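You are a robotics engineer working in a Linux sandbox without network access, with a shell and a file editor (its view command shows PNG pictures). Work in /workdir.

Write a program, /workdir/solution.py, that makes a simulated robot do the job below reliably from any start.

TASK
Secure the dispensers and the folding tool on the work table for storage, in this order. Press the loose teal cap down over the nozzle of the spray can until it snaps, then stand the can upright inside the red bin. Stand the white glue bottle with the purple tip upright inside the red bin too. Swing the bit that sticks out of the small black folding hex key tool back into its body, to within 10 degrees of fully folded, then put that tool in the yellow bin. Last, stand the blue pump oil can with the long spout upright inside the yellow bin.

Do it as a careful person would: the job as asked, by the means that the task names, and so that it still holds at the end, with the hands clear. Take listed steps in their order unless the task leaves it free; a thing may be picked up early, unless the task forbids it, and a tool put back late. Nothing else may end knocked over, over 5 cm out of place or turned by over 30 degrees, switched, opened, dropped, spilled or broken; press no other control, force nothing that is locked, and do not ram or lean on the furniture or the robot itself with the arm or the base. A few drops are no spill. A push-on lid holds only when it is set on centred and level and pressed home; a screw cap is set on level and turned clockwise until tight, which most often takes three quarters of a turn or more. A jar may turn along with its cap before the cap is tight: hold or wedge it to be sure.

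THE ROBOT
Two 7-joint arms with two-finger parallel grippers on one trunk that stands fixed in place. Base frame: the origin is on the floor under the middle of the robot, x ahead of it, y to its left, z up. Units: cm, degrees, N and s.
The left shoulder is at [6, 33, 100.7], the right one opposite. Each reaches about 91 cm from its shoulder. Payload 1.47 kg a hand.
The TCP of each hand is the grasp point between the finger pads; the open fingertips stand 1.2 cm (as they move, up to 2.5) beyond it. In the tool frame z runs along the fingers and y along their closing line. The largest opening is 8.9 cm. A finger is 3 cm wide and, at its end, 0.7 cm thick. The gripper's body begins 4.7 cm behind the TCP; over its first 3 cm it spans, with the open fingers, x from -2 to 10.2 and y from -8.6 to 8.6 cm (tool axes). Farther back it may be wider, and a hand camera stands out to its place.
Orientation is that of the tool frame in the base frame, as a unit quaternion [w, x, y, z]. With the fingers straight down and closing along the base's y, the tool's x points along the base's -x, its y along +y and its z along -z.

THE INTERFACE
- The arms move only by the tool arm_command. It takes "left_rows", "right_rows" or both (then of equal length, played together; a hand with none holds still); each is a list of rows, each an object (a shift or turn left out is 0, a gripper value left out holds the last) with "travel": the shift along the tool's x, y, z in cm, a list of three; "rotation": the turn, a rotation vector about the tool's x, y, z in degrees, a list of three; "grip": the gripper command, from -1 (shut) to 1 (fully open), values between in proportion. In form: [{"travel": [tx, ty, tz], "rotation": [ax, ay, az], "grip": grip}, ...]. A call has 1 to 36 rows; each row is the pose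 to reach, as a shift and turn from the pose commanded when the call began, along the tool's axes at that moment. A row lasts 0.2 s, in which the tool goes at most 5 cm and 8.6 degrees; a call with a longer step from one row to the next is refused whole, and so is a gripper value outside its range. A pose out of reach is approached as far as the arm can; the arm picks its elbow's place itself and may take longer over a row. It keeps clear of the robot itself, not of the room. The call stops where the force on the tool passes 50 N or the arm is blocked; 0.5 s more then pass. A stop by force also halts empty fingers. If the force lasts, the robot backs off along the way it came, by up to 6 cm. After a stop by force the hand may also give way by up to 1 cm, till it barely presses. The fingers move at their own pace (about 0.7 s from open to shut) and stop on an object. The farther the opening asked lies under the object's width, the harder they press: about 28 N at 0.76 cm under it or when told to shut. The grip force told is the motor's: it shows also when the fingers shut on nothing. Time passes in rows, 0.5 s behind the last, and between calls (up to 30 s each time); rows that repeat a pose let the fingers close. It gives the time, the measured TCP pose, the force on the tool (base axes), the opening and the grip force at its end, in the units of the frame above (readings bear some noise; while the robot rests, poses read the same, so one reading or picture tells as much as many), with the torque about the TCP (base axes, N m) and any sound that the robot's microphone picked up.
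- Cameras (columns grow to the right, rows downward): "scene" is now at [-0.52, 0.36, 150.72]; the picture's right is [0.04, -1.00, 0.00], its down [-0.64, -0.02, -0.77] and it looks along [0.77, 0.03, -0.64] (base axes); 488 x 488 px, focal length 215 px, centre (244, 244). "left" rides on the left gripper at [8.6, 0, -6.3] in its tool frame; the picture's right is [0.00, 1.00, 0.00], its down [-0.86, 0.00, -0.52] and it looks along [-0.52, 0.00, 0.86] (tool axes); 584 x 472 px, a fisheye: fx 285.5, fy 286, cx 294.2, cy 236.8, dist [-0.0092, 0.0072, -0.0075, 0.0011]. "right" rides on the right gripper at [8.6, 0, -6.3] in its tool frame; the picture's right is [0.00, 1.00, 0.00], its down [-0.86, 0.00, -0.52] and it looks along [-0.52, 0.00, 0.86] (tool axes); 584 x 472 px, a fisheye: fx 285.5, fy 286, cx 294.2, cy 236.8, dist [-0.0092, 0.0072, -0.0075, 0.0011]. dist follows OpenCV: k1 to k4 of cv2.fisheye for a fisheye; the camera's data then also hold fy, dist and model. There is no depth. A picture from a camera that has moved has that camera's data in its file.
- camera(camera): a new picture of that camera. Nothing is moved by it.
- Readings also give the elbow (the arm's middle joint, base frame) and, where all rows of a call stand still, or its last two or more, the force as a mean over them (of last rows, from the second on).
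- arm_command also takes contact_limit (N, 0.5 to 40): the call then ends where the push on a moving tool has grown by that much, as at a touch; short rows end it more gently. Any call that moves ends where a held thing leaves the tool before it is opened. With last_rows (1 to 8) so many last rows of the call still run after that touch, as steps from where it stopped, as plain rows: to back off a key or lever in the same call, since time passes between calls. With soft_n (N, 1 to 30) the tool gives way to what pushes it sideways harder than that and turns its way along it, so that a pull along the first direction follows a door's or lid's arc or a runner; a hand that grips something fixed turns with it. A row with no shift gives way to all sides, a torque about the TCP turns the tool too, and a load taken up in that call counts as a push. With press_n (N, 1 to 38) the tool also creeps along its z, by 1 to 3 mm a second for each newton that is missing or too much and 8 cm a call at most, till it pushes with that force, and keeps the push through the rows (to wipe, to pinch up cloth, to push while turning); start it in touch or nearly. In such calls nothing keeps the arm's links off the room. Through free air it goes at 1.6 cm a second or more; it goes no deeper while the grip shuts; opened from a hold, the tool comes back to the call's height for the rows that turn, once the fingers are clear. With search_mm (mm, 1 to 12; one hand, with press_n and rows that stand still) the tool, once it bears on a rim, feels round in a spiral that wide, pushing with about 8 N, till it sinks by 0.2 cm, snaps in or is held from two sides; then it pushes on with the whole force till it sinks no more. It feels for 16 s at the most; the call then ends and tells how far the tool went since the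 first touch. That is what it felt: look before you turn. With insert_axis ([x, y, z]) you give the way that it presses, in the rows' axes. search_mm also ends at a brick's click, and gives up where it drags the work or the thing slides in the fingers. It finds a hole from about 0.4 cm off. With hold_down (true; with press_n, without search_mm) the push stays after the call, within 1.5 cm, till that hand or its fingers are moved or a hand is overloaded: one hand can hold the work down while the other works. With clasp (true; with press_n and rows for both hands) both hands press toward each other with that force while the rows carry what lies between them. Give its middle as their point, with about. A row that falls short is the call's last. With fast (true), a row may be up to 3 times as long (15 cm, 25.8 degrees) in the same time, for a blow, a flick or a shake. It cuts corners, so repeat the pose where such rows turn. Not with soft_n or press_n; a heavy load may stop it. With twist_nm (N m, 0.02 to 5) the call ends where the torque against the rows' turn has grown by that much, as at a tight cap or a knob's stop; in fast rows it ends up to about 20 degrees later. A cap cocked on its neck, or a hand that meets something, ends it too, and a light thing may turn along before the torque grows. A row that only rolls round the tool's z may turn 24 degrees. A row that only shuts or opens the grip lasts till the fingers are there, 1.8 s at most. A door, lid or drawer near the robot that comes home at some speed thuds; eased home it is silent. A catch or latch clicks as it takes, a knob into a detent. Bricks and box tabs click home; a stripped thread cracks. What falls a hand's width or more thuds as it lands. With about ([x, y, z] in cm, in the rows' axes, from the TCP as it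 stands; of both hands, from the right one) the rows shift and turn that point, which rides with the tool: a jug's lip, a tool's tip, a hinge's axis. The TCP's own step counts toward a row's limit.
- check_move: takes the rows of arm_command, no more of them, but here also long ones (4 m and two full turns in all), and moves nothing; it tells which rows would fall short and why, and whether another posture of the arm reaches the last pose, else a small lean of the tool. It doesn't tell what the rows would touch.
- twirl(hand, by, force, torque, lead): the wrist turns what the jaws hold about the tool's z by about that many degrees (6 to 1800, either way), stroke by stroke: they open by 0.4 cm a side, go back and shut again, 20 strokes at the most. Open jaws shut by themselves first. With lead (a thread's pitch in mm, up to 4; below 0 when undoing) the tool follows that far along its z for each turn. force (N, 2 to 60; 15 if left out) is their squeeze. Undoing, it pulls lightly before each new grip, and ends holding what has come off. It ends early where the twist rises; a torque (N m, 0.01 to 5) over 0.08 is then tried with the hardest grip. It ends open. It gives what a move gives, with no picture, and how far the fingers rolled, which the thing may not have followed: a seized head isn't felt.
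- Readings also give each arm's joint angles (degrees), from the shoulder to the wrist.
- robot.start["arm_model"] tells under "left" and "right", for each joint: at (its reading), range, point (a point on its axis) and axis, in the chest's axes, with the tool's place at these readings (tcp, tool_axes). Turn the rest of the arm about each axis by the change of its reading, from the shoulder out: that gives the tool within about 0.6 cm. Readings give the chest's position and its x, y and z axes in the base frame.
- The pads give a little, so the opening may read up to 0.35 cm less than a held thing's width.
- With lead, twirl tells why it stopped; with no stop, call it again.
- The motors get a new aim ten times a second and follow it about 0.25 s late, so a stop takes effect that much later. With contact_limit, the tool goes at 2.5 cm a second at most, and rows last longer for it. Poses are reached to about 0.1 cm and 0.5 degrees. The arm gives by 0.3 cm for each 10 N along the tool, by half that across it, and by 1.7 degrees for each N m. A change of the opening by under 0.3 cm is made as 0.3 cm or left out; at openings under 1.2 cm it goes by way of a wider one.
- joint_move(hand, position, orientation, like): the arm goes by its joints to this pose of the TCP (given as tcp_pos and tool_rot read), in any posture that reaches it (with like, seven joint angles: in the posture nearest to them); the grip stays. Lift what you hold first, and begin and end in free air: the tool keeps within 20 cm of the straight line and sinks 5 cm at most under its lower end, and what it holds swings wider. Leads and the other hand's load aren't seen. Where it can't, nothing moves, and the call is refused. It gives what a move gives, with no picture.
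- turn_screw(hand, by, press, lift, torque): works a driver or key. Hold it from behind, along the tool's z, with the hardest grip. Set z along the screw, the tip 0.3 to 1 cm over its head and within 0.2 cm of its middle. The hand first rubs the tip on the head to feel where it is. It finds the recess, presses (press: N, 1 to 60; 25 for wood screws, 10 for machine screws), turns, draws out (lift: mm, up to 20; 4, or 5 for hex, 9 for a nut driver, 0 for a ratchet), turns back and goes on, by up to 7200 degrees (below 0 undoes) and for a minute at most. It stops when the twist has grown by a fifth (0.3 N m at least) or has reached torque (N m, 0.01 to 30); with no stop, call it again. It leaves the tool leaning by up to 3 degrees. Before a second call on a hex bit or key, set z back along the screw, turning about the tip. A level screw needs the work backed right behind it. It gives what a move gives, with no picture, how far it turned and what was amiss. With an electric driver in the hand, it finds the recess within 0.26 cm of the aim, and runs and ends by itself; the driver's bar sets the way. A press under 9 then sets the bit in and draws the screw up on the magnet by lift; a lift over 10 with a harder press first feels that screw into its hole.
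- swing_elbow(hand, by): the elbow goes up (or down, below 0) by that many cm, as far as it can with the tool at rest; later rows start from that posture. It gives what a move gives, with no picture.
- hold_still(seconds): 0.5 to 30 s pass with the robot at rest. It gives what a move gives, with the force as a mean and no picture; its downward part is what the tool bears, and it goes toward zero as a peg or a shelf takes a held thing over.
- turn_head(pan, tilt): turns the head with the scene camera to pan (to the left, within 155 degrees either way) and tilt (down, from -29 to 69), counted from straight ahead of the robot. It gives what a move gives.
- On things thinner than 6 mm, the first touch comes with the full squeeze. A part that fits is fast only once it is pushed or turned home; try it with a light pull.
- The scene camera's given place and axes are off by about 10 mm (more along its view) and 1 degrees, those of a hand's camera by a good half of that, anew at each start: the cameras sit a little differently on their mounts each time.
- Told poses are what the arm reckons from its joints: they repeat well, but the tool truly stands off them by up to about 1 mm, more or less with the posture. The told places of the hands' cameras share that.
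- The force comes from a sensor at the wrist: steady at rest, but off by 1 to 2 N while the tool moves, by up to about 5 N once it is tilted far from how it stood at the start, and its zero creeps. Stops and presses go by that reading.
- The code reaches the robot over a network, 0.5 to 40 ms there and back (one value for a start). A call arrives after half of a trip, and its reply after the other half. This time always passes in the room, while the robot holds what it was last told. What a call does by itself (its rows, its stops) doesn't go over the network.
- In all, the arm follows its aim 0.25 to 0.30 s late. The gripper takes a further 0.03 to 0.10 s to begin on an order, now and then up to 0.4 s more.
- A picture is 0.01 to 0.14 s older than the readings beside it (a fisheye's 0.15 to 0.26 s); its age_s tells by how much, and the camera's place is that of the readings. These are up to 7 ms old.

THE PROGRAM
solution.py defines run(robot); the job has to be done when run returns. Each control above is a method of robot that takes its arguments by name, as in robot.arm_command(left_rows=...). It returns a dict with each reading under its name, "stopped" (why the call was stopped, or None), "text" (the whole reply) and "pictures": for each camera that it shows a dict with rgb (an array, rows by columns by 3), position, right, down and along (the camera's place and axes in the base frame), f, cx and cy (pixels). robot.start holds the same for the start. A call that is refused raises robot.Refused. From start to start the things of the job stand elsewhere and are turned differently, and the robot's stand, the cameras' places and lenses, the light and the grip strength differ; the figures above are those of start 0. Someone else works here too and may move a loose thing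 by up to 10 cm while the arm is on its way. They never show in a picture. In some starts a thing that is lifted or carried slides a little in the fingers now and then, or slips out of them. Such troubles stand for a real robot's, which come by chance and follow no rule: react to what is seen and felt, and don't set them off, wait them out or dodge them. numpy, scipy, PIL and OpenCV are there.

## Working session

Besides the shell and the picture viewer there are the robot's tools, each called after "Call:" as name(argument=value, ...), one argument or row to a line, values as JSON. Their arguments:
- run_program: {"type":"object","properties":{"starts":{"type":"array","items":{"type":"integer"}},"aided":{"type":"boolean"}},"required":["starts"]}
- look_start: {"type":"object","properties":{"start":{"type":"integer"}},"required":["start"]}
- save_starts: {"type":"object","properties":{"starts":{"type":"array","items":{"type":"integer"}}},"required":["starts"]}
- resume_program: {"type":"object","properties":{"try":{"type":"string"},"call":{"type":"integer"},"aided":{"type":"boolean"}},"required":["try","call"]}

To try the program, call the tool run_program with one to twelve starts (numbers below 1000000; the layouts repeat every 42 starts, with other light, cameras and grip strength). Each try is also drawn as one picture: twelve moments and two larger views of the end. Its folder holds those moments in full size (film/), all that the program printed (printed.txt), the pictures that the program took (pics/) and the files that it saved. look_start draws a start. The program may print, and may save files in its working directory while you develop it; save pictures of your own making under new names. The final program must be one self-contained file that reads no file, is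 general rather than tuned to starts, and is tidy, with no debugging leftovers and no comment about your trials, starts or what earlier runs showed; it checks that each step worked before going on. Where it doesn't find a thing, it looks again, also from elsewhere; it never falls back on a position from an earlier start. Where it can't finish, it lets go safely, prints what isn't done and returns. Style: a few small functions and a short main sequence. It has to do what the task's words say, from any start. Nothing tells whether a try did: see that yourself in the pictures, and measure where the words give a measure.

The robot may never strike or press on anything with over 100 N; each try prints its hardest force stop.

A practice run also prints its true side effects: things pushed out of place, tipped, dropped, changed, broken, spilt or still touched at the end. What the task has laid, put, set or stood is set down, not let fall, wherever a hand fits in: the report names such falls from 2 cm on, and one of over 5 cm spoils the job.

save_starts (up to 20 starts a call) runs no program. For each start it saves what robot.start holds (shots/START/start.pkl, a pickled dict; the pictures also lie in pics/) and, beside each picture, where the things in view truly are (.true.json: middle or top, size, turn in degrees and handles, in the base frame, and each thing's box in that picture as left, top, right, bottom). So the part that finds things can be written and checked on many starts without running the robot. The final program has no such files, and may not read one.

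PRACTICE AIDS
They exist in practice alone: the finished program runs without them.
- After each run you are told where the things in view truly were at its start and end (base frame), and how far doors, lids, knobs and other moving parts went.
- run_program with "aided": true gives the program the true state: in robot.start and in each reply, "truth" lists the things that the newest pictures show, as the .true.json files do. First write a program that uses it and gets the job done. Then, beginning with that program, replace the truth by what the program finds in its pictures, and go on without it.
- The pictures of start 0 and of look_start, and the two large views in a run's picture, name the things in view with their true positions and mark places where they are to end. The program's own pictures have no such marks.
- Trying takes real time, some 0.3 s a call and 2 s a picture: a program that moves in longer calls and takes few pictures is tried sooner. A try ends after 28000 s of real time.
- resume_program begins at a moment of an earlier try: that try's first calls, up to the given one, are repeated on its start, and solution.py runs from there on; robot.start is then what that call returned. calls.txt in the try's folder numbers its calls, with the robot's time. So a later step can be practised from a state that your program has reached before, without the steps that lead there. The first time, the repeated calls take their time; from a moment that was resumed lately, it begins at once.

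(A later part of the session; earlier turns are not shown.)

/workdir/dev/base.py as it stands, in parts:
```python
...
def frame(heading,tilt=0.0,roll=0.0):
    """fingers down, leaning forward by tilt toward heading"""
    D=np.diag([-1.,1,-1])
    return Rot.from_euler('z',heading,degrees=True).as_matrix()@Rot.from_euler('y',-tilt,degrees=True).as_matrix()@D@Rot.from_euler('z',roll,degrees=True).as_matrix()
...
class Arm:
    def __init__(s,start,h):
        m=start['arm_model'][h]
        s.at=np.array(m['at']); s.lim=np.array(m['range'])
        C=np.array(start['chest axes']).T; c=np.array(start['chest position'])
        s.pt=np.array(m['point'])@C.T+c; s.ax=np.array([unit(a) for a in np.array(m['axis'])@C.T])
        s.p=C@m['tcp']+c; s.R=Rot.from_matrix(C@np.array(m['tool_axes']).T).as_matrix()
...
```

```bash
mkdir -p /workdir/src; cd /workdir; cat > src/a_head.py <<'E'
"""Cap the spray can, fold the hex key tool and put four things away in two bins.

Lengths are in cm, angles in degrees; a pose is a 4 x 4 matrix in the base frame.
"""
import itertools

import cv2
import numpy as np
from scipy.optimize import least_squares
from scipy.spatial import ConvexHull
from scipy.spatial.transform import Rotation


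class Trouble(Exception):
    """A step did not work."""


# ---------------------------------------------------------------- geometry

def shift(x=0.0, y=0.0, z=0.0):
    pose = np.eye(4)
    pose[:3, 3] = x, y, z
    return pose


def turn(x=0.0, y=0.0, z=0.0):
    pose = np.eye(4)
    pose[:3, :3] = Rotation.from_rotvec([x, y, z], degrees=True).as_matrix()
    return pose


def place(pose, points):
    """Points given in the frame of a pose (or of a stack of poses), in the outer frame."""
    return np.asarray(points) @ np.swapaxes(pose[..., :3, :3], -1, -2) + pose[..., None, :3, 3]


def yaw_of(pose):
    return np.degrees(np.arctan2(pose[1, 0], pose[0, 0]))


def apart(a, b):
    return np.linalg.norm(a[:3, 3] - b[:3, 3])


def pointing(heading, tilt):
    """Fingers down, then raised by tilt toward heading, with the camera on the upper side."""
    return turn(z=heading) @ turn(y=-tilt) @ turn(x=180)


def lathe(*profile):
    """Points of a round body, from (radius, height) pairs."""
    angles = np.radians(np.arange(0, 360, 7.5))
    return np.array([(r * np.cos(a), r * np.sin(a), z) for r, z in profile for a in angles])


def block(*levels):
    """Corners of a box, from (half length, half width, height) triples."""
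    return np.array([(a * i, b * j, z) for a, b, z in levels for i in (-1, 1) for j in (-1, 1)])


# ---------------------------------------------------------------- what things look like
# A thing's frame lies in the middle of its foot. Its x points to a bin's low front, to the
# hex tool's hinge and to the oil can's handle.

HUES = {'red': (-14, 7, .55), 'wood': (7, 27, .33), 'brass': (27, 55, .3), 'yellow': (33, 55, .5),
        'teal': (155, 198, .25), 'blue': (208, 240, .28), 'purple': (255, 310, .28)}
CAP_SEAT = 11.8     # height of the cap's lower edge once it has snapped on
BIN_FLOOR = 0.4
HINGE = np.array([3.35, 0.0, 1.1])
SPOUT = np.array([(-1, 0, 14.7), (-2, 0, 16.1), (-4, 0, 17.4), (-6, 0, 17.9), (-8, 0, 18.2),
                  (-10, 0, 18.2), (-11.8, 0, 18.2)])
BIN = block((11.4, 7.1, 0), (11.7, 7.4, 12.5))
CAP = lathe((3.28, 0), (3.2, 4.35), (3.0, 4.6))

# Convex parts, each with its colour.
OUTLINES = {
    'cap': [('teal', CAP)],
    'can': [('pale', lathe((3.3, .2), (3.3, 11.8), (2.7, 13.3), (1.6, 14.6)))],
    'capped can': [('pale', lathe((3.3, .2), (3.3, CAP_SEAT))), ('teal', CAP + [0, 0, CAP_SEAT])],
    'glue': [('purple', lathe((1.5, 12.7), (1.5, 14.7)))],
    'tool': [('grey', block((4.05, 1.85, .2), (4.05, 1.85, 2.0)))],
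    'oil can': [('blue', lathe((3.9, .2), (3.9, 7), (2, 9.3))),
                ('brass', lathe((1.95, 9.4), (1.95, 11.1)))],
    'red bin': [('red', BIN)],
    'yellow bin': [('yellow', BIN)],
}
# Level cuts (colour, height, half length, half width); a cut as long as it is wide is round.
CUTS = {
    'cap': [('teal', .5, 3.2, 3.2), ('teal', 4.3, 3.2, 3.2)],
    'can': [('pale', 3, 3.2, 3.2), ('pale', 7, 3.2, 3.2), ('pale', 11, 3.2, 3.2), ('pale', 14, 2, 2)],
    'capped can': [('pale', 5, 3.2, 3.2), ('teal', 12.3, 3.2, 3.2), ('teal', 16, 3.2, 3.2)],
    'glue': [('purple', 13, 1.5, 1.5), ('purple', 14.6, 1.5, 1.5)],
    'tool': [('grey', 1.2, 4.1, 2), ('dark', 1.2, 4.1, 2)],
    'oil can': [('blue', 1, 3.8, 3.8), ('blue', 6.5, 3.8, 3.8)],
    'red bin': [('red', 1, 11.4, 7.1), ('red', 11.5, 11.7, 7.4)],
    'yellow bin': [('yellow', 1, 11.4, 7.1), ('yellow', 11.5, 11.7, 7.4)],
}
E
cat > src/b_view.py <<'E'


# ---------------------------------------------------------------- pictures

class View:
    """A picture of a hand's fisheye camera, with its colour masks."""

    def __init__(self, picture, mount, opening):
        self.picture = picture
        self.focal = np.array([picture['f'], picture['fy']])
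        self.centre = np.array([picture['cx'], picture['cy']])
        axes = np.column_stack([picture[key] for key in ('right', 'down', 'along')])
        self.told = shift(*picture['position'])
        self.told[:3, :3] = Rotation.from_matrix(axes).as_matrix()
        self.remount(mount)
        self.rgb = cv2.GaussianBlur(picture['rgb'].astype(np.float32) / 255, (0, 0), .7)
        self.seen = self.unhidden(opening)
        self.masks = self.colours()

    def remount(self, mount):
        """Correct the told camera pose by the mount's error (a shift and a turn)."""
        self.pose = self.told @ shift(*mount[:3]) @ turn(*mount[3:])
        self.origin = self.pose[:3, 3]

    def bend(self, angle):
        return angle * np.polyval([*self.picture['dist'][::-1], 1], angle ** 2)

    def lens(self, local):
        radius = np.hypot(local[..., 0], local[..., 1]) + 1e-9
        angle = np.minimum(np.arctan2(radius, local[..., 2]), 1.5)
        return local[..., :2] * (self.bend(angle) / radius)[..., None] * self.focal + self.centre - .5

    def project(self, points):
        return self.lens((points - self.origin) @ self.pose[:3, :3])

    def rays(self, pixels):
        flat = (pixels + .5 - self.centre) / self.focal
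        radius = np.linalg.norm(flat, axis=-1, keepdims=True) + 1e-9
        angles = np.linspace(0, 1.5, 600)
        angle = np.interp(radius, self.bend(angles), angles)
        return np.concatenate([flat / radius * np.sin(angle), np.cos(angle)], -1) @ self.pose[:3, :3].T

    def unhidden(self, opening):
        """Where the picture shows neither the lens's rim nor the hand itself."""
        rows, columns = self.rgb.shape[:2]
        seen = np.zeros((rows, columns), np.float32)
        cv2.circle(seen, tuple(int(c) for c in self.centre), 290, 1, -1)
        seen[int(.87 * rows):] = 0
        camera = shift(8.65, 0, -6.3) @ turn(y=-31.2) @ turn(z=90)
        for part in hand_parts(opening)[:6]:
            pixels = self.lens(place(np.linalg.inv(camera), part)).astype(np.int32)
            cv2.fillConvexPoly(seen, cv2.convexHull(pixels), 0)
        return cv2.erode(seen, np.ones((19, 29), np.uint8))

    def colours(self):
        hue, saturation, value = cv2.split(cv2.cvtColor(self.rgb, cv2.COLOR_RGB2HSV))
        hue = (hue + 40) % 360 - 40
        masks = {name: (hue > low) & (hue <= high) & (saturation > least) & (value > .06)
                 for name, (low, high, least) in HUES.items()}
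        level = np.median(value[masks['wood']]) if masks['wood'].any() else .4
        masks['grey'] = (saturation < .33) | (value < .3 * level)
        masks['dark'] = (saturation < .42) & (value < .7 * level)
        masks['pale'] = (saturation < .33) & (value > .75 * level)
        return {name: mask * self.seen for name, mask in masks.items()}


def sample(image, pixels):
    pixels = pixels.astype(np.float32)
    return cv2.remap(image, pixels[..., 0], pixels[..., 1], cv2.INTER_LINEAR)


def share(views, colour, points):
    """For a 2-D array of points: in what share of the views each has this colour."""
    hits, seen = 0, .2
    for view in views:
        pixels = view.project(points)
        hits = hits + sample(view.masks[colour], pixels)
        seen = seen + sample(view.seen, pixels)
    return hits / seen


def matches(views):
    """Pairs of views with the pixels that show the same spots."""
    sift = cv2.SIFT_create(2500, contrastThreshold=.015, enable_precise_upscale=True)
    features = []
    for view in views:
        grey = cv2.createCLAHE(3, (6, 6)).apply(cv2.cvtColor(view.picture['rgb'], cv2.COLOR_RGB2GRAY))
        keys, marks = sift.detectAndCompute(grey, view.seen.astype(np.uint8))
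        features.append((view, np.array([key.pt for key in keys]), marks))
    for (a, at_a, marks_a), (b, at_b, marks_b) in itertools.combinations(features, 2):
        good = [(m.queryIdx, m.trainIdx) for m, n in cv2.BFMatcher().knnMatch(marks_a, marks_b, k=2)
                if m.distance < .75 * n.distance]
        if len(good) > 5:
            i, j = np.transpose(good)
            _, miss, far = triangulate(a, b, at_a[i], at_b[j])
            keep = (abs(miss) < 12) & (far > 12) & (far < 150)
            yield a, b, at_a[i[keep]], at_b[j[keep]]


def triangulate(a, b, pixels_a, pixels_b):
    """Where rays meet, by how many pixels they miss each other, and how far away."""
    ray_a, ray_b, base = a.rays(pixels_a), b.rays(pixels_b), b.origin - a.origin
    normal = np.cross(ray_a, ray_b)
    square = (normal ** 2).sum(1) + 1e-9
    far_a = (np.cross(base, ray_b) * normal).sum(1) / square
    far_b = (np.cross(base, ray_a) * normal).sum(1) / square
    points = (a.origin + ray_a * far_a[:, None] + b.origin + ray_b * far_b[:, None]) / 2
    miss = normal @ base / np.sqrt(square) / np.hypot(far_a, far_b) * a.focal[0]
    return points, miss, np.minimum(far_a, far_b)


def calibrate(views):
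    """The mount's error that makes one camera's views agree, and the spots they then show."""
    pairs = list(matches(views))

    def misses(mount):
        for view in views:
            view.remount(mount)
        return np.concatenate([triangulate(*pair)[1] for pair in pairs] + [mount / 2])

    mount = np.zeros(6)
    for scale in (2, .5):
        mount = least_squares(misses, mount, loss='cauchy', f_scale=scale).x
    agree = abs(misses(mount)[:-6]) < 1
    return mount, np.vstack([triangulate(*pair)[0] for pair in pairs])[agree]


def table_height(points):
    counts, edges = np.histogram(points[:, 2], np.arange(40, 100, .5))
    height = edges[np.argmax(np.convolve(counts, [1, 1, 1], 'same'))] + .25
    for band in (1, .4):
        height = np.median(points[abs(points[:, 2] - height) < band, 2])
    return height


# ---------------------------------------------------------------- finding things

def stencil(length, width, yaw, cell):
    """A filter that takes the mean of a cut's rim from the mean of its inside."""
    half = int((np.hypot(length, width) + 2) / cell)
    x, y = np.mgrid[-half:half + 1, -half:half + 1] * cell
    c, s = np.cos(np.radians(yaw)), np.sin(np.radians(yaw))
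    along, across = abs(c * x + s * y) - length, abs(c * y - s * x) - width
    out = np.hypot(x, y) - width if length == width else np.maximum(along, across)
    inside, rim = out < 0, (out > .3) & (out < 1.8)
    ends, sides = rim & (along > across), rim & (along <= across)
    return inside / inside.sum() - (ends / ends.sum() + sides / sides.sum()) / 2


def search(name, views, height, area):
    """The upright pose in an area (x from, x to, y from, y to) that suits the views best."""
    cell = .8 if 'bin' in name else .4
    x, y = np.meshgrid(np.arange(*area[:2], cell), np.arange(*area[2:], cell), indexing='ij')
    cuts = [(share(views, colour, np.dstack([x, y, 0 * x + height + z])), length, width)
            for colour, z, length, width in CUTS[name]]
    yaws = [0] if cuts[0][1] == cuts[0][2] else range(0, 180, 6)
    scores = np.array([np.mean([cv2.filter2D(cut, -1, stencil(length, width, yaw, cell),
                                             borderType=cv2.BORDER_REPLICATE)
                                for cut, length, width in cuts], 0) for yaw in yaws])
    k, i, j = np.unravel_index(np.argmax(scores), scores.shape)
    return shift(x[i, j], y[i, j], height) @ turn(z=yaws[k]), scores[k, i, j]


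def contour(view, pose, points):
    """Evenly spread points of a convex part's outline, in the thing's own frame."""
    local = place(pose, points) - view.origin
    axes = np.linalg.svd(local.mean(0)[None])[2]
    flat = local @ axes.T
    corners = points[ConvexHull(flat[:, 1:] / flat[:, :1]).vertices]
    corners = np.vstack([corners, corners[:1]])
    run = np.r_[0, np.cumsum(np.linalg.norm(np.diff(corners, axis=0), axis=1))]
    return np.column_stack([np.interp(np.linspace(0, run[-1], 90, endpoint=False), run, column)
                            for column in corners.T])


def edges(view, pose, colour, points, window):
    """Outline points, their normals in the picture and the colour's edge near each of them."""
    rim = contour(view, pose, points)
    pixels = view.project(place(pose, rim))
    normals = (np.roll(pixels, 1, 0) - np.roll(pixels, -1, 0))[:, ::-1] * [1, -1]
    normals /= np.linalg.norm(normals, axis=1, keepdims=True) + 1e-9
    normals *= np.sign(((pixels - pixels.mean(0)) * normals).sum())
    steps = np.arange(-window - 3, window + 3.1, .5)
    lines = pixels[:, None] + steps[:, None] * normals[:, None]
    rgb, mask = sample(view.rgb, lines), sample(view.masks[colour], lines)
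    contrast = np.linalg.norm(rgb[:, 8:-4] - rgb[:, 4:-8], axis=2)
    border = np.clip(mask[:, :-12] - mask[:, 12:], 0, 1)
    best = np.argmax(contrast * (border + .1) * np.exp(-.5 * (steps[6:-6] / window) ** 2), axis=1)
    each = np.arange(len(rim))
    seen = sample(view.seen, lines).min(1) > .5
    keep = seen & (border[each, best] > .5)
    return rim[keep], normals[keep], lines[each, best + 6][keep], seen.sum()


def fit(name, pose, views, free, windows=(10, 6, 3, 2)):
    """Move a pose along its free axes (0-2 shifts, 3-5 turns) onto the edges in the views.

    Gives the pose and the share of the visible outline that lies on an edge.
    """
    def moved(values):
        step = np.zeros(6)
        step[list(free)] = values
        return pose @ shift(*step[:3]) @ turn(*step[3:] * 10)

    def misses(values):
        trial = moved(values)
        return np.concatenate([((view.project(place(trial, rim)) - edge) * normals).sum(1)
                               for view, rim, normals, edge, _ in found] + [values])

    for window in windows:
        found = [(view, *edges(view, pose, colour, points, window))
                 for view in views for colour, points in OUTLINES[name]]
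        result = least_squares(misses, np.zeros(len(free)), loss='cauchy', f_scale=window / 3)
        pose = moved(result.x)
    return pose, (abs(result.fun[:-len(free)]) < 2).sum() / (sum(part[-1] for part in found) + 20)
E
cat > src/c_hand.py <<'E'


def finger_reach(opening):
    """How far the fingertips stand beyond the TCP; they swing out as they shut."""
    return np.sqrt(5.5 ** 2 - (opening / 2 - .9) ** 2) - 3.0


def hand_parts(opening):
    """The hand as convex parts of eight corners each, in the tool frame; the fingers come first."""
    def level(x0, x1, y0, y1, z):
        return [(x0, y0, z), (x0, y1, z), (x1, y0, z), (x1, y1, z)]

    pad, tip, knee = opening / 2, finger_reach(opening), 5.6 + opening / 3
    finger = [level(-1.5, 1.5, pad, pad + .75, tip) + level(-1.5, 1.5, pad, pad + 1.6, tip - 1.6),
              level(-1.5, 1.5, pad, pad + 1.6, tip - 1.6) + level(-1.5, 1.5, pad, pad + 1.8, tip - 5),
              level(-1.2, 1.2, pad, pad + 1.8, tip - 5) + level(-1.2, 1.2, 2, knee, tip - 7.8)]
    body = [level(-2, 2, -5, 5, -4.7) + level(-3.7, 3.7, -5.3, 5.3, -9),
            level(-3.7, 3.7, -5.3, 5.3, -9) + level(-3.7, 3.7, -4.4, 4.4, -15),
            level(-1.2, 1.2, -knee, knee, tip - 7.8) + level(-1.2, 1.2, -5, 5, -9.5),
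            level(-5.6, -3, -2, 2, -7.3) + level(-5.6, -3, -2, 2, -12),
            level(7, 10.3, -1.8, 1.8, -4.7) + level(7, 11.2, -1.8, 1.8, -9.3),
            level(7, 8, -.6, .6, -9) + level(3, 4, -.6, .6, -12.5),
            level(-4.5, 4.5, -4.5, 4.5, -15) + level(-5.5, 5.5, -5.5, 5.5, -28)]
    return np.concatenate([finger, np.array(finger) * [1, -1, 1], body])
E
cat > dev/t_find.py <<'E'
import sys,pickle,time,json
exec(open('src/a_head.py').read()+open('src/b_view.py').read()+open('src/c_hand.py').read())
np.set_printoptions(precision=2,suppress=True,linewidth=150)
def truthpose(AT):
    T={}
    for t in AT:
        if 'centre' not in t or 'yaw' not in t: continue
        c=t['centre']; P=shift(c[0],c[1],71.5)@turn(z=t['yaw']); n=t['name']
        if n=='parts bin': T['yellow bin' if c[1]>20 else 'red bin']=P@turn(z=-90)
        if n=='lid': T['cap']=P
        if n=='contact cleaner can': T['can']=P
        if n=='glue bottle': T['glue']=P
        if n=='oil can': T['oil can']=P@shift(2.9)
        if n=='folding hex key tool': T['tool']=P@turn(z=90)
    return T
if __name__=='__main__':
  for s in [0,8,17,26,27,30]:
    S,AT=pickle.load(open(f'runs/009_start{s}/S.pkl','rb')); T=truthpose(AT)
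    t0=time.time(); V=[];P=[]
    for h in ('left','right'):
        vs=[View(x,np.zeros(6),8.9) for x in S if x['hand']==h]
        m,p=calibrate(vs); V+=vs; P.append(p)
    z=table_height(np.vstack(P)); print('start',s,'z',round(z,2),round(time.time()-t0,1)); t0=time.time()
    for n in ('cap','can','glue','tool','oil can','red bin','yellow bin'):
        p,sc=search(n,V,z,(15,105,-75,70))
        q,g=fit(n,p,V,(0,1,5) if n=='tool' or 'bin' in n else (0,1))
        dy=(yaw_of(q)-yaw_of(T[n])+90)%180-90 if n=='tool' or 'bin' in n else 0
        print(f'   {n:11s} sc {sc:.2f} coarse',(p-T[n])[:2,3],'fine',(q-T[n])[:2,3],f'{dy:.1f} g {g:.2f}')
    print(round(time.time()-t0,1))
  v=V[3]; im=(v.rgb[...,::-1]*255*(.5+.5*v.seen[...,None])).astype(np.uint8); cv2.imwrite('dev/m.png',im)
E
python3 dev/t_find.py
```

```text
start 0 z 71.48 1.9
   cap         sc 0.58 coarse [-0.2  0.2] fine [-0.13  0.08] 0.0 g 0.68
   can         sc 0.52 coarse [-0.4  0.3] fine [-0.1   0.14] 0.0 g 0.74
   glue        sc 0.71 coarse [-0.1 -0.2] fine [-0.02 -0.09] 0.0 g 0.90
   tool        sc 0.65 coarse [-0.2  0.1] fine [-0.09  0.25] -0.8 g 0.83
   oil can     sc 0.51 coarse [-0.16 -0.14] fine [-0.07 -0.26] 0.0 g 0.71
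   red bin     sc 0.43 coarse [ 0.  -0.5] fine [-0.1  -0.07] -0.1 g 0.84
   yellow bin  sc 0.47 coarse [-0.4 -0.1] fine [-0.13  0.09] 0.2 g 0.87
1.4
start 8 z 71.59 1.5
   cap         sc 0.64 coarse [-0.2  0. ] fine [-0.06  0.1 ] 0.0 g 0.74
   can         sc 0.50 coarse [0.  0.4] fine [-0.07  0.13] 0.0 g 0.73
   glue        sc 0.74 coarse [-0.1  0. ] fine [ 0.01 -0.01] 0.0 g 0.89
   tool        sc 0.59 coarse [-0.2  0. ] fine [ 0.06 -0.37] 1.6 g 0.59
   oil can     sc 0.55 coarse [0.2  0.21] fine [ 0.05 -0.11] 0.0 g 0.82
   red bin     sc 0.49 coarse [0.3 0.3] fine [-0.03 -0.06] -0.1 g 0.78
   yellow bin  sc 0.43 coarse [ 0.4 -1.2] fine [-0.12  0.08] -0.3 g 0.85
1.3
start 17 z 71.56 1.5
   cap         sc 0.58 coarse [0.2 0.2] fine [0.02 0.16] 0.0 g 0.78
   can         sc 0.45 coarse [0.  0.5] fine [-0.05  0.24] 0.0 g 0.73
   glue        sc 0.69 coarse [-0.2  0.1] fine [-0.34  0.13] 0.0 g 0.89
   tool        sc 0.58 coarse [0.2 0.5] fine [0.16 0.79] 0.6 g 0.73
   oil can     sc 0.54 coarse [0.34 0.76] fine [-0.07  0.14] 0.0 g 0.72
   red bin     sc 0.39 coarse [0.  0.3] fine [-0.07  0.12] -0.2 g 0.84
   yellow bin  sc 0.39 coarse [ 1.8 -0.5] fine [-0.08  0.17] -0.3 g 0.83
1.3
start 26 z 71.47 1.5
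   cap         sc 0.76 coarse [-0.2 -0.2] fine [-0.1 -0.1] 0.0 g 0.92
   can         sc 0.40 coarse [0.5 0.5] fine [-0.21  0.  ] 0.0 g 0.53
   glue        sc 0.78 coarse [-0.1  0. ] fine [ 0.06 -0.1 ] 0.0 g 0.86
   tool        sc 0.49 coarse [-0.2  0.4] fine [ 0.17 -0.27] 4.2 g 0.56
   oil can     sc 0.51 coarse [-0.01 -0.09] fine [ 0.16 -0.22] 0.0 g 0.61
   red bin     sc 0.45 coarse [-0.3  0.5] fine [-0.06 -0.14] -0.0 g 0.90
   yellow bin  sc 0.52 coarse [-0.6 -0. ] fine [-0.15 -0.03] 0.4 g 0.79
1.4
start 27 z 71.49 1.6
   cap         sc 0.63 coarse [ 0.2 -0.2] fine [0.05 0.03] 0.0 g 0.86
   can         sc 0.38 coarse [ 16.1 -35.8] fine [ 15.53 -37.49] 0.0 g 0.49
   glue        sc 0.70 coarse [0.2 0. ] fine [0.05 0.11] 0.0 g 0.71
   tool        sc 0.65 coarse [ 0.  -0.1] fine [-0.03 -0.08] 0.2 g 0.81
   oil can     sc 0.50 coarse [0.13 0.45] fine [-0.07 -0.01] 0.0 g 0.72
   red bin     sc 0.43 coarse [3.  1.1] fine [-0.02  0.01] -0.4 g 0.89
   yellow bin  sc 0.45 coarse [-0.1 -0. ] fine [0.02 0.15] -0.3 g 0.86
1.4
start 30 z 71.58 1.5
   cap         sc 0.69 coarse [ 0.2 -0.2] fine [ 0.11 -0.03] 0.0 g 0.95
   can         sc 0.49 coarse [0.1 0.1] fine [ 0.05 -0.02] 0.0 g 0.74
   glue        sc 0.70 coarse [-0.1 -0.2] fine [-0.3  -0.31] 0.0 g 0.86
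   tool        sc 0.64 coarse [0.1 0. ] fine [-0.09 -0.23] 3.0 g 0.70
   oil can     sc 0.46 coarse [ 0.5  -0.15] fine [ 0.2  -0.33] 0.0 g 0.60
   red bin     sc 0.40 coarse [-0.1 -0.1] fine [-0.12 -0.13] 0.4 g 0.87
   yellow bin  sc 0.45 coarse [ 2.  -0.7] fine [-0.08 -0.08] 0.2 g 0.84
1.4
```

```bash
cd /workdir; cat > src/d_arm.py <<'E'


def hand_points(opening):
    """Points on the edges of the hand's parts, close enough together to test for collisions."""
    parts = hand_parts(opening)
    pairs = [(i, j) for i, j in itertools.combinations(range(8), 2) if i ^ j in (1, 2, 4)]
    lines = [np.linspace(part[i], part[j], 2 + int(np.linalg.norm(part[i] - part[j]) / 1.3))
             for part in parts for i, j in pairs]
    return np.unique(np.vstack(lines).round(1), axis=0)


class Arm:
    """The kinematics of one arm, held with its elbow up."""

    def __init__(self, start, hand):
        model = start['arm_model'][hand]
        chest, tool = shift(*start['chest position']), shift(*model['tcp'])
        chest[:3, :3] = np.transpose(start['chest axes'])
        tool[:3, :3] = Rotation.from_matrix(np.transpose(model['tool_axes'])).as_matrix()
        self.at, self.tool = np.array(model['at']), chest @ tool
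        self.points = place(chest, model['point'])
        self.axes = np.array(model['axis']) @ chest[:3, :3].T

    def azimuth(self, pose):
        offset = pose[..., :3, 3] - self.points[0]
        return np.degrees(np.arctan2(offset[..., 1], offset[..., 0]))

    def forward(self, joints):
        """Tool poses and Jacobians for a stack of joint angles."""
        pose, points, axes = np.tile(np.eye(4), (len(joints), 1, 1)), [], []
        for point, axis, angles in zip(self.points, self.axes, (joints - self.at).T):
            points.append(place(pose, [point])[:, 0])
            axes.append(pose[:, :3, :3] @ axis)
            step = np.tile(np.eye(4), (len(joints), 1, 1))
            step[:, :3, :3] = Rotation.from_rotvec(np.outer(angles, axis), degrees=True).as_matrix()
            step[:, :3, 3] = point - step[:, :3, :3] @ point
            pose = pose @ step
        pose = pose @ self.tool
        swing = np.cross(axes, pose[:, :3, 3] - np.array(points)) / 30
        return pose, np.concatenate([swing, axes], 2).transpose(1, 2, 0)

    def solve(self, poses):
        """Joint angles for a stack of poses, and their margin to stops and singular postures."""
        joints = np.tile([0., 20, 0, 100, 0, 70, 0], (len(poses), 1))
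        joints[:, 0] = self.azimuth(poses) * self.axes[0, 2]
        for _ in range(24):
            now, jacobian = self.forward(joints)
            jacobian[:, :, 2] = 0
            twist = Rotation.from_matrix(poses[:, :3, :3] @ now[:, :3, :3].transpose(0, 2, 1), )
            error = np.c_[(poses - now)[:, :3, 3] / 30, twist.as_rotvec()]
            normal = jacobian.transpose(0, 2, 1) @ jacobian + 1e-3 * np.eye(7)
            step = np.linalg.solve(normal, jacobian.transpose(0, 2, 1) @ error[..., None])[..., 0]
            joints += np.degrees(step) / np.maximum(1, 2.5 * abs(step).max(1, keepdims=True))
        joints = (joints + 180) % 360 - 180
        j = joints.T
        margin = np.min([j[1] + 70, j[3] - 30, 160 - j[3], 110 - abs(j[4]), j[5] - 10, 150 - j[5],
                         172 - abs(j[6])], 0)
        return joints, np.where(np.linalg.norm(error, axis=1) < .005, margin, -99)
E
sed -i 's/transpose(0, 2, 1), )/transpose(0, 2, 1))/' src/d_arm.py
cat > dev/t_oil.py <<'E'
import sys,pickle,time,json,glob
exec(''.join(open(f).read() for f in sorted(glob.glob('src/[a-d]_*.py'))))
from scipy.spatial import cKDTree
np.set_printoptions(precision=2,suppress=True,linewidth=170)
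def poly(P,r):
    P=np.array(P,float); return [(np.linspace(a,b,12),r) for a,b in zip(P,P[1:])]
def strap(P,hw):
    P=np.array(P,float); return np.vstack([np.linspace(a,b,12)+[0,y,0] for a,b in zip(P,P[1:]) for y in np.linspace(-hw,hw,5)])
sp=np.vstack([p for p,r in poly([(0,0,12.9),(-.4,0,13.8),*SPOUT],0)])
lever=strap([(.8,0,12.7),(3,0,13),(5,0,12.4),(6.3,0,11.3)],.65)
handle=strap([(2,0,10.7),(5.5,0,10.3),(6.5,0,9),(6.5,0,2.5)],.65)
body=np.vstack([lathe((r,z)) for r,z in zip(np.linspace(3.9,2,10),np.linspace(7.2,9.3,10))])
collar=np.vstack([lathe((r,z)) for r,z in [(1.95,9.4),(1.95,10.2),(1.95,11.1),(1.4,11.2),(.85,11.5),(.85,12.9)]])
def hull_dist(parts,P):
    d=np.full(len(P),9.)
    for part in parts:
        eq=ConvexHull(part).equations; d=np.minimum(d,(P@eq[:,:3].T+eq[:,3]).max(1))
    return d.min()
def clr(G,w,skip=()):
    I=np.linalg.inv(G); parts=hand_parts(w)
    return min(hull_dist(parts,place(I,P))-r for n,P,r in (('sp',sp,.4),('lever',lever,.1),('handle',handle,.1),('body',body,0),('collar',collar,0)) if n not in skip)
def low(w,t): return finger_reach(w)*np.cos(np.radians(t))+1.5*abs(np.sin(np.radians(t)))
if __name__=='__main__':
  print('collar: rows phi (heading 180+phi = from handle side); cols tilt; best (clear,back)')
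  for phi in (0,15,25,35,45):
    row=[]
    for t in (-30,-15,0,10,20,30,40,50,60):
        best=(-9,)
        for back in (0,.5,1,1.5,2):
            G=turn(z=180+phi)@shift(-back,0,9.55+low(3.9,t))@pointing(0,t)
            if t<0: G=turn(z=phi)@shift(back,0,9.55+low(3.9,t))@pointing(0,t)
            # pad must cover the collar's middle
            q=place(np.linalg.inv(G),[[0,0,10.5]])[0]
            if abs(q[0])>1.0 or q[2]>finger_reach(3.9)-.5: continue
            c=min([clr(G,3.9,('collar','body'))]+[clr(shift(z=dz)@G,5.8,('collar',)) for dz in (0,1,2,4)])
            best=max(best,(round(float(c),1),back))
        row.append(best)
    print(phi,row)
  print('spout root')
  for hd in (0,180):
   for t in (0,15,30,45):
    row=[]
    for x,z in ((-1,13.3),(-1.5,13.5),(-1.5,14),(-2,14)):
        G=shift(x,0,z+low(.8,t))@pointing(hd,t)
        q=place(np.linalg.inv(G),sp); n=((abs(q[:,0])<1.5)&(q[:,2]<2.4)&(q[:,2]>-.8)); L=np.ptp(sp[n],axis=0) if n.any() else 0
        row.append((round(float(clr(G,.8,('sp',))),1),round(float(clr(G,3.5)),1),round(float(np.linalg.norm(L)),1)))
    print(hd,t,row)
E
python3 dev/t_oil.py
```

```text
collar: rows phi (heading 180+phi = from handle side); cols tilt; best (clear,back)
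0 [(0.7, 0.5), (0.9, 0.5), (-2.0, 1), (-0.1, 1), (0.9, 0.5), (0.7, 0.5), (0.7, 0.5), (0.7, 1), (0.6, 1)]
15 [(0.5, 0), (0.5, 0), (-0.3, 0), (-0.2, 1), (0.5, 0), (0.5, 0), (0.3, 0.5), (0.1, 1), (0.0, 1)]
25 [(0.1, 0), (0.2, 0), (0.1, 0.5), (0.2, 0), (0.2, 0), (0.1, 0), (-0.2, 0.5), (-0.4, 1), (-0.4, 1)]
35 [(-0.2, 0), (-0.1, 0), (-0.2, 0.5), (-0.1, 0), (-0.2, 0), (-0.2, 0), (-0.5, 0.5), (-0.8, 1), (-0.8, 1)]
45 [(-0.6, 0), (-0.4, 0), (-0.4, 0), (-0.4, 0), (-0.4, 0), (-0.6, 0), (-0.9, 0.5), (-0.9, 1), (-0.9, 1)]
spout root
0 0 [(0.4, 0.9, 3.6), (0.6, 0.9, 4.0), (1.1, 1.1, 3.4), (1.1, 1.1, 4.1)]
0 15 [(0.6, 0.9, 3.4), (1.0, 1.1, 3.4), (1.4, 1.2, 3.0), (1.6, 1.2, 3.7)]
0 30 [(0.5, 0.8, 3.0), (0.9, 0.9, 3.1), (1.3, 1.2, 3.2), (1.6, 1.2, 3.0)]
0 45 [(0.3, -1.0, 3.2), (0.4, -0.9, 3.0), (0.8, -0.5, 3.0), (1.1, -0.5, 3.2)]
180 0 [(0.4, 0.9, 3.6), (0.6, 0.9, 4.0), (1.1, 1.1, 3.4), (1.1, 1.1, 4.1)]
180 15 [(0.3, 0.9, 3.6), (0.5, 0.9, 3.5), (0.9, 1.0, 3.3), (0.9, 1.0, 3.2)]
180 30 [(0.3, 0.9, 3.1), (0.8, 1.1, 3.0), (1.1, 1.2, 2.8), (1.5, 1.3, 2.8)]
180 45 [(0.9, 1.1, 2.8), (1.4, 1.3, 3.0), (1.7, 1.3, 2.7), (2.1, 1.3, 2.8)]
```

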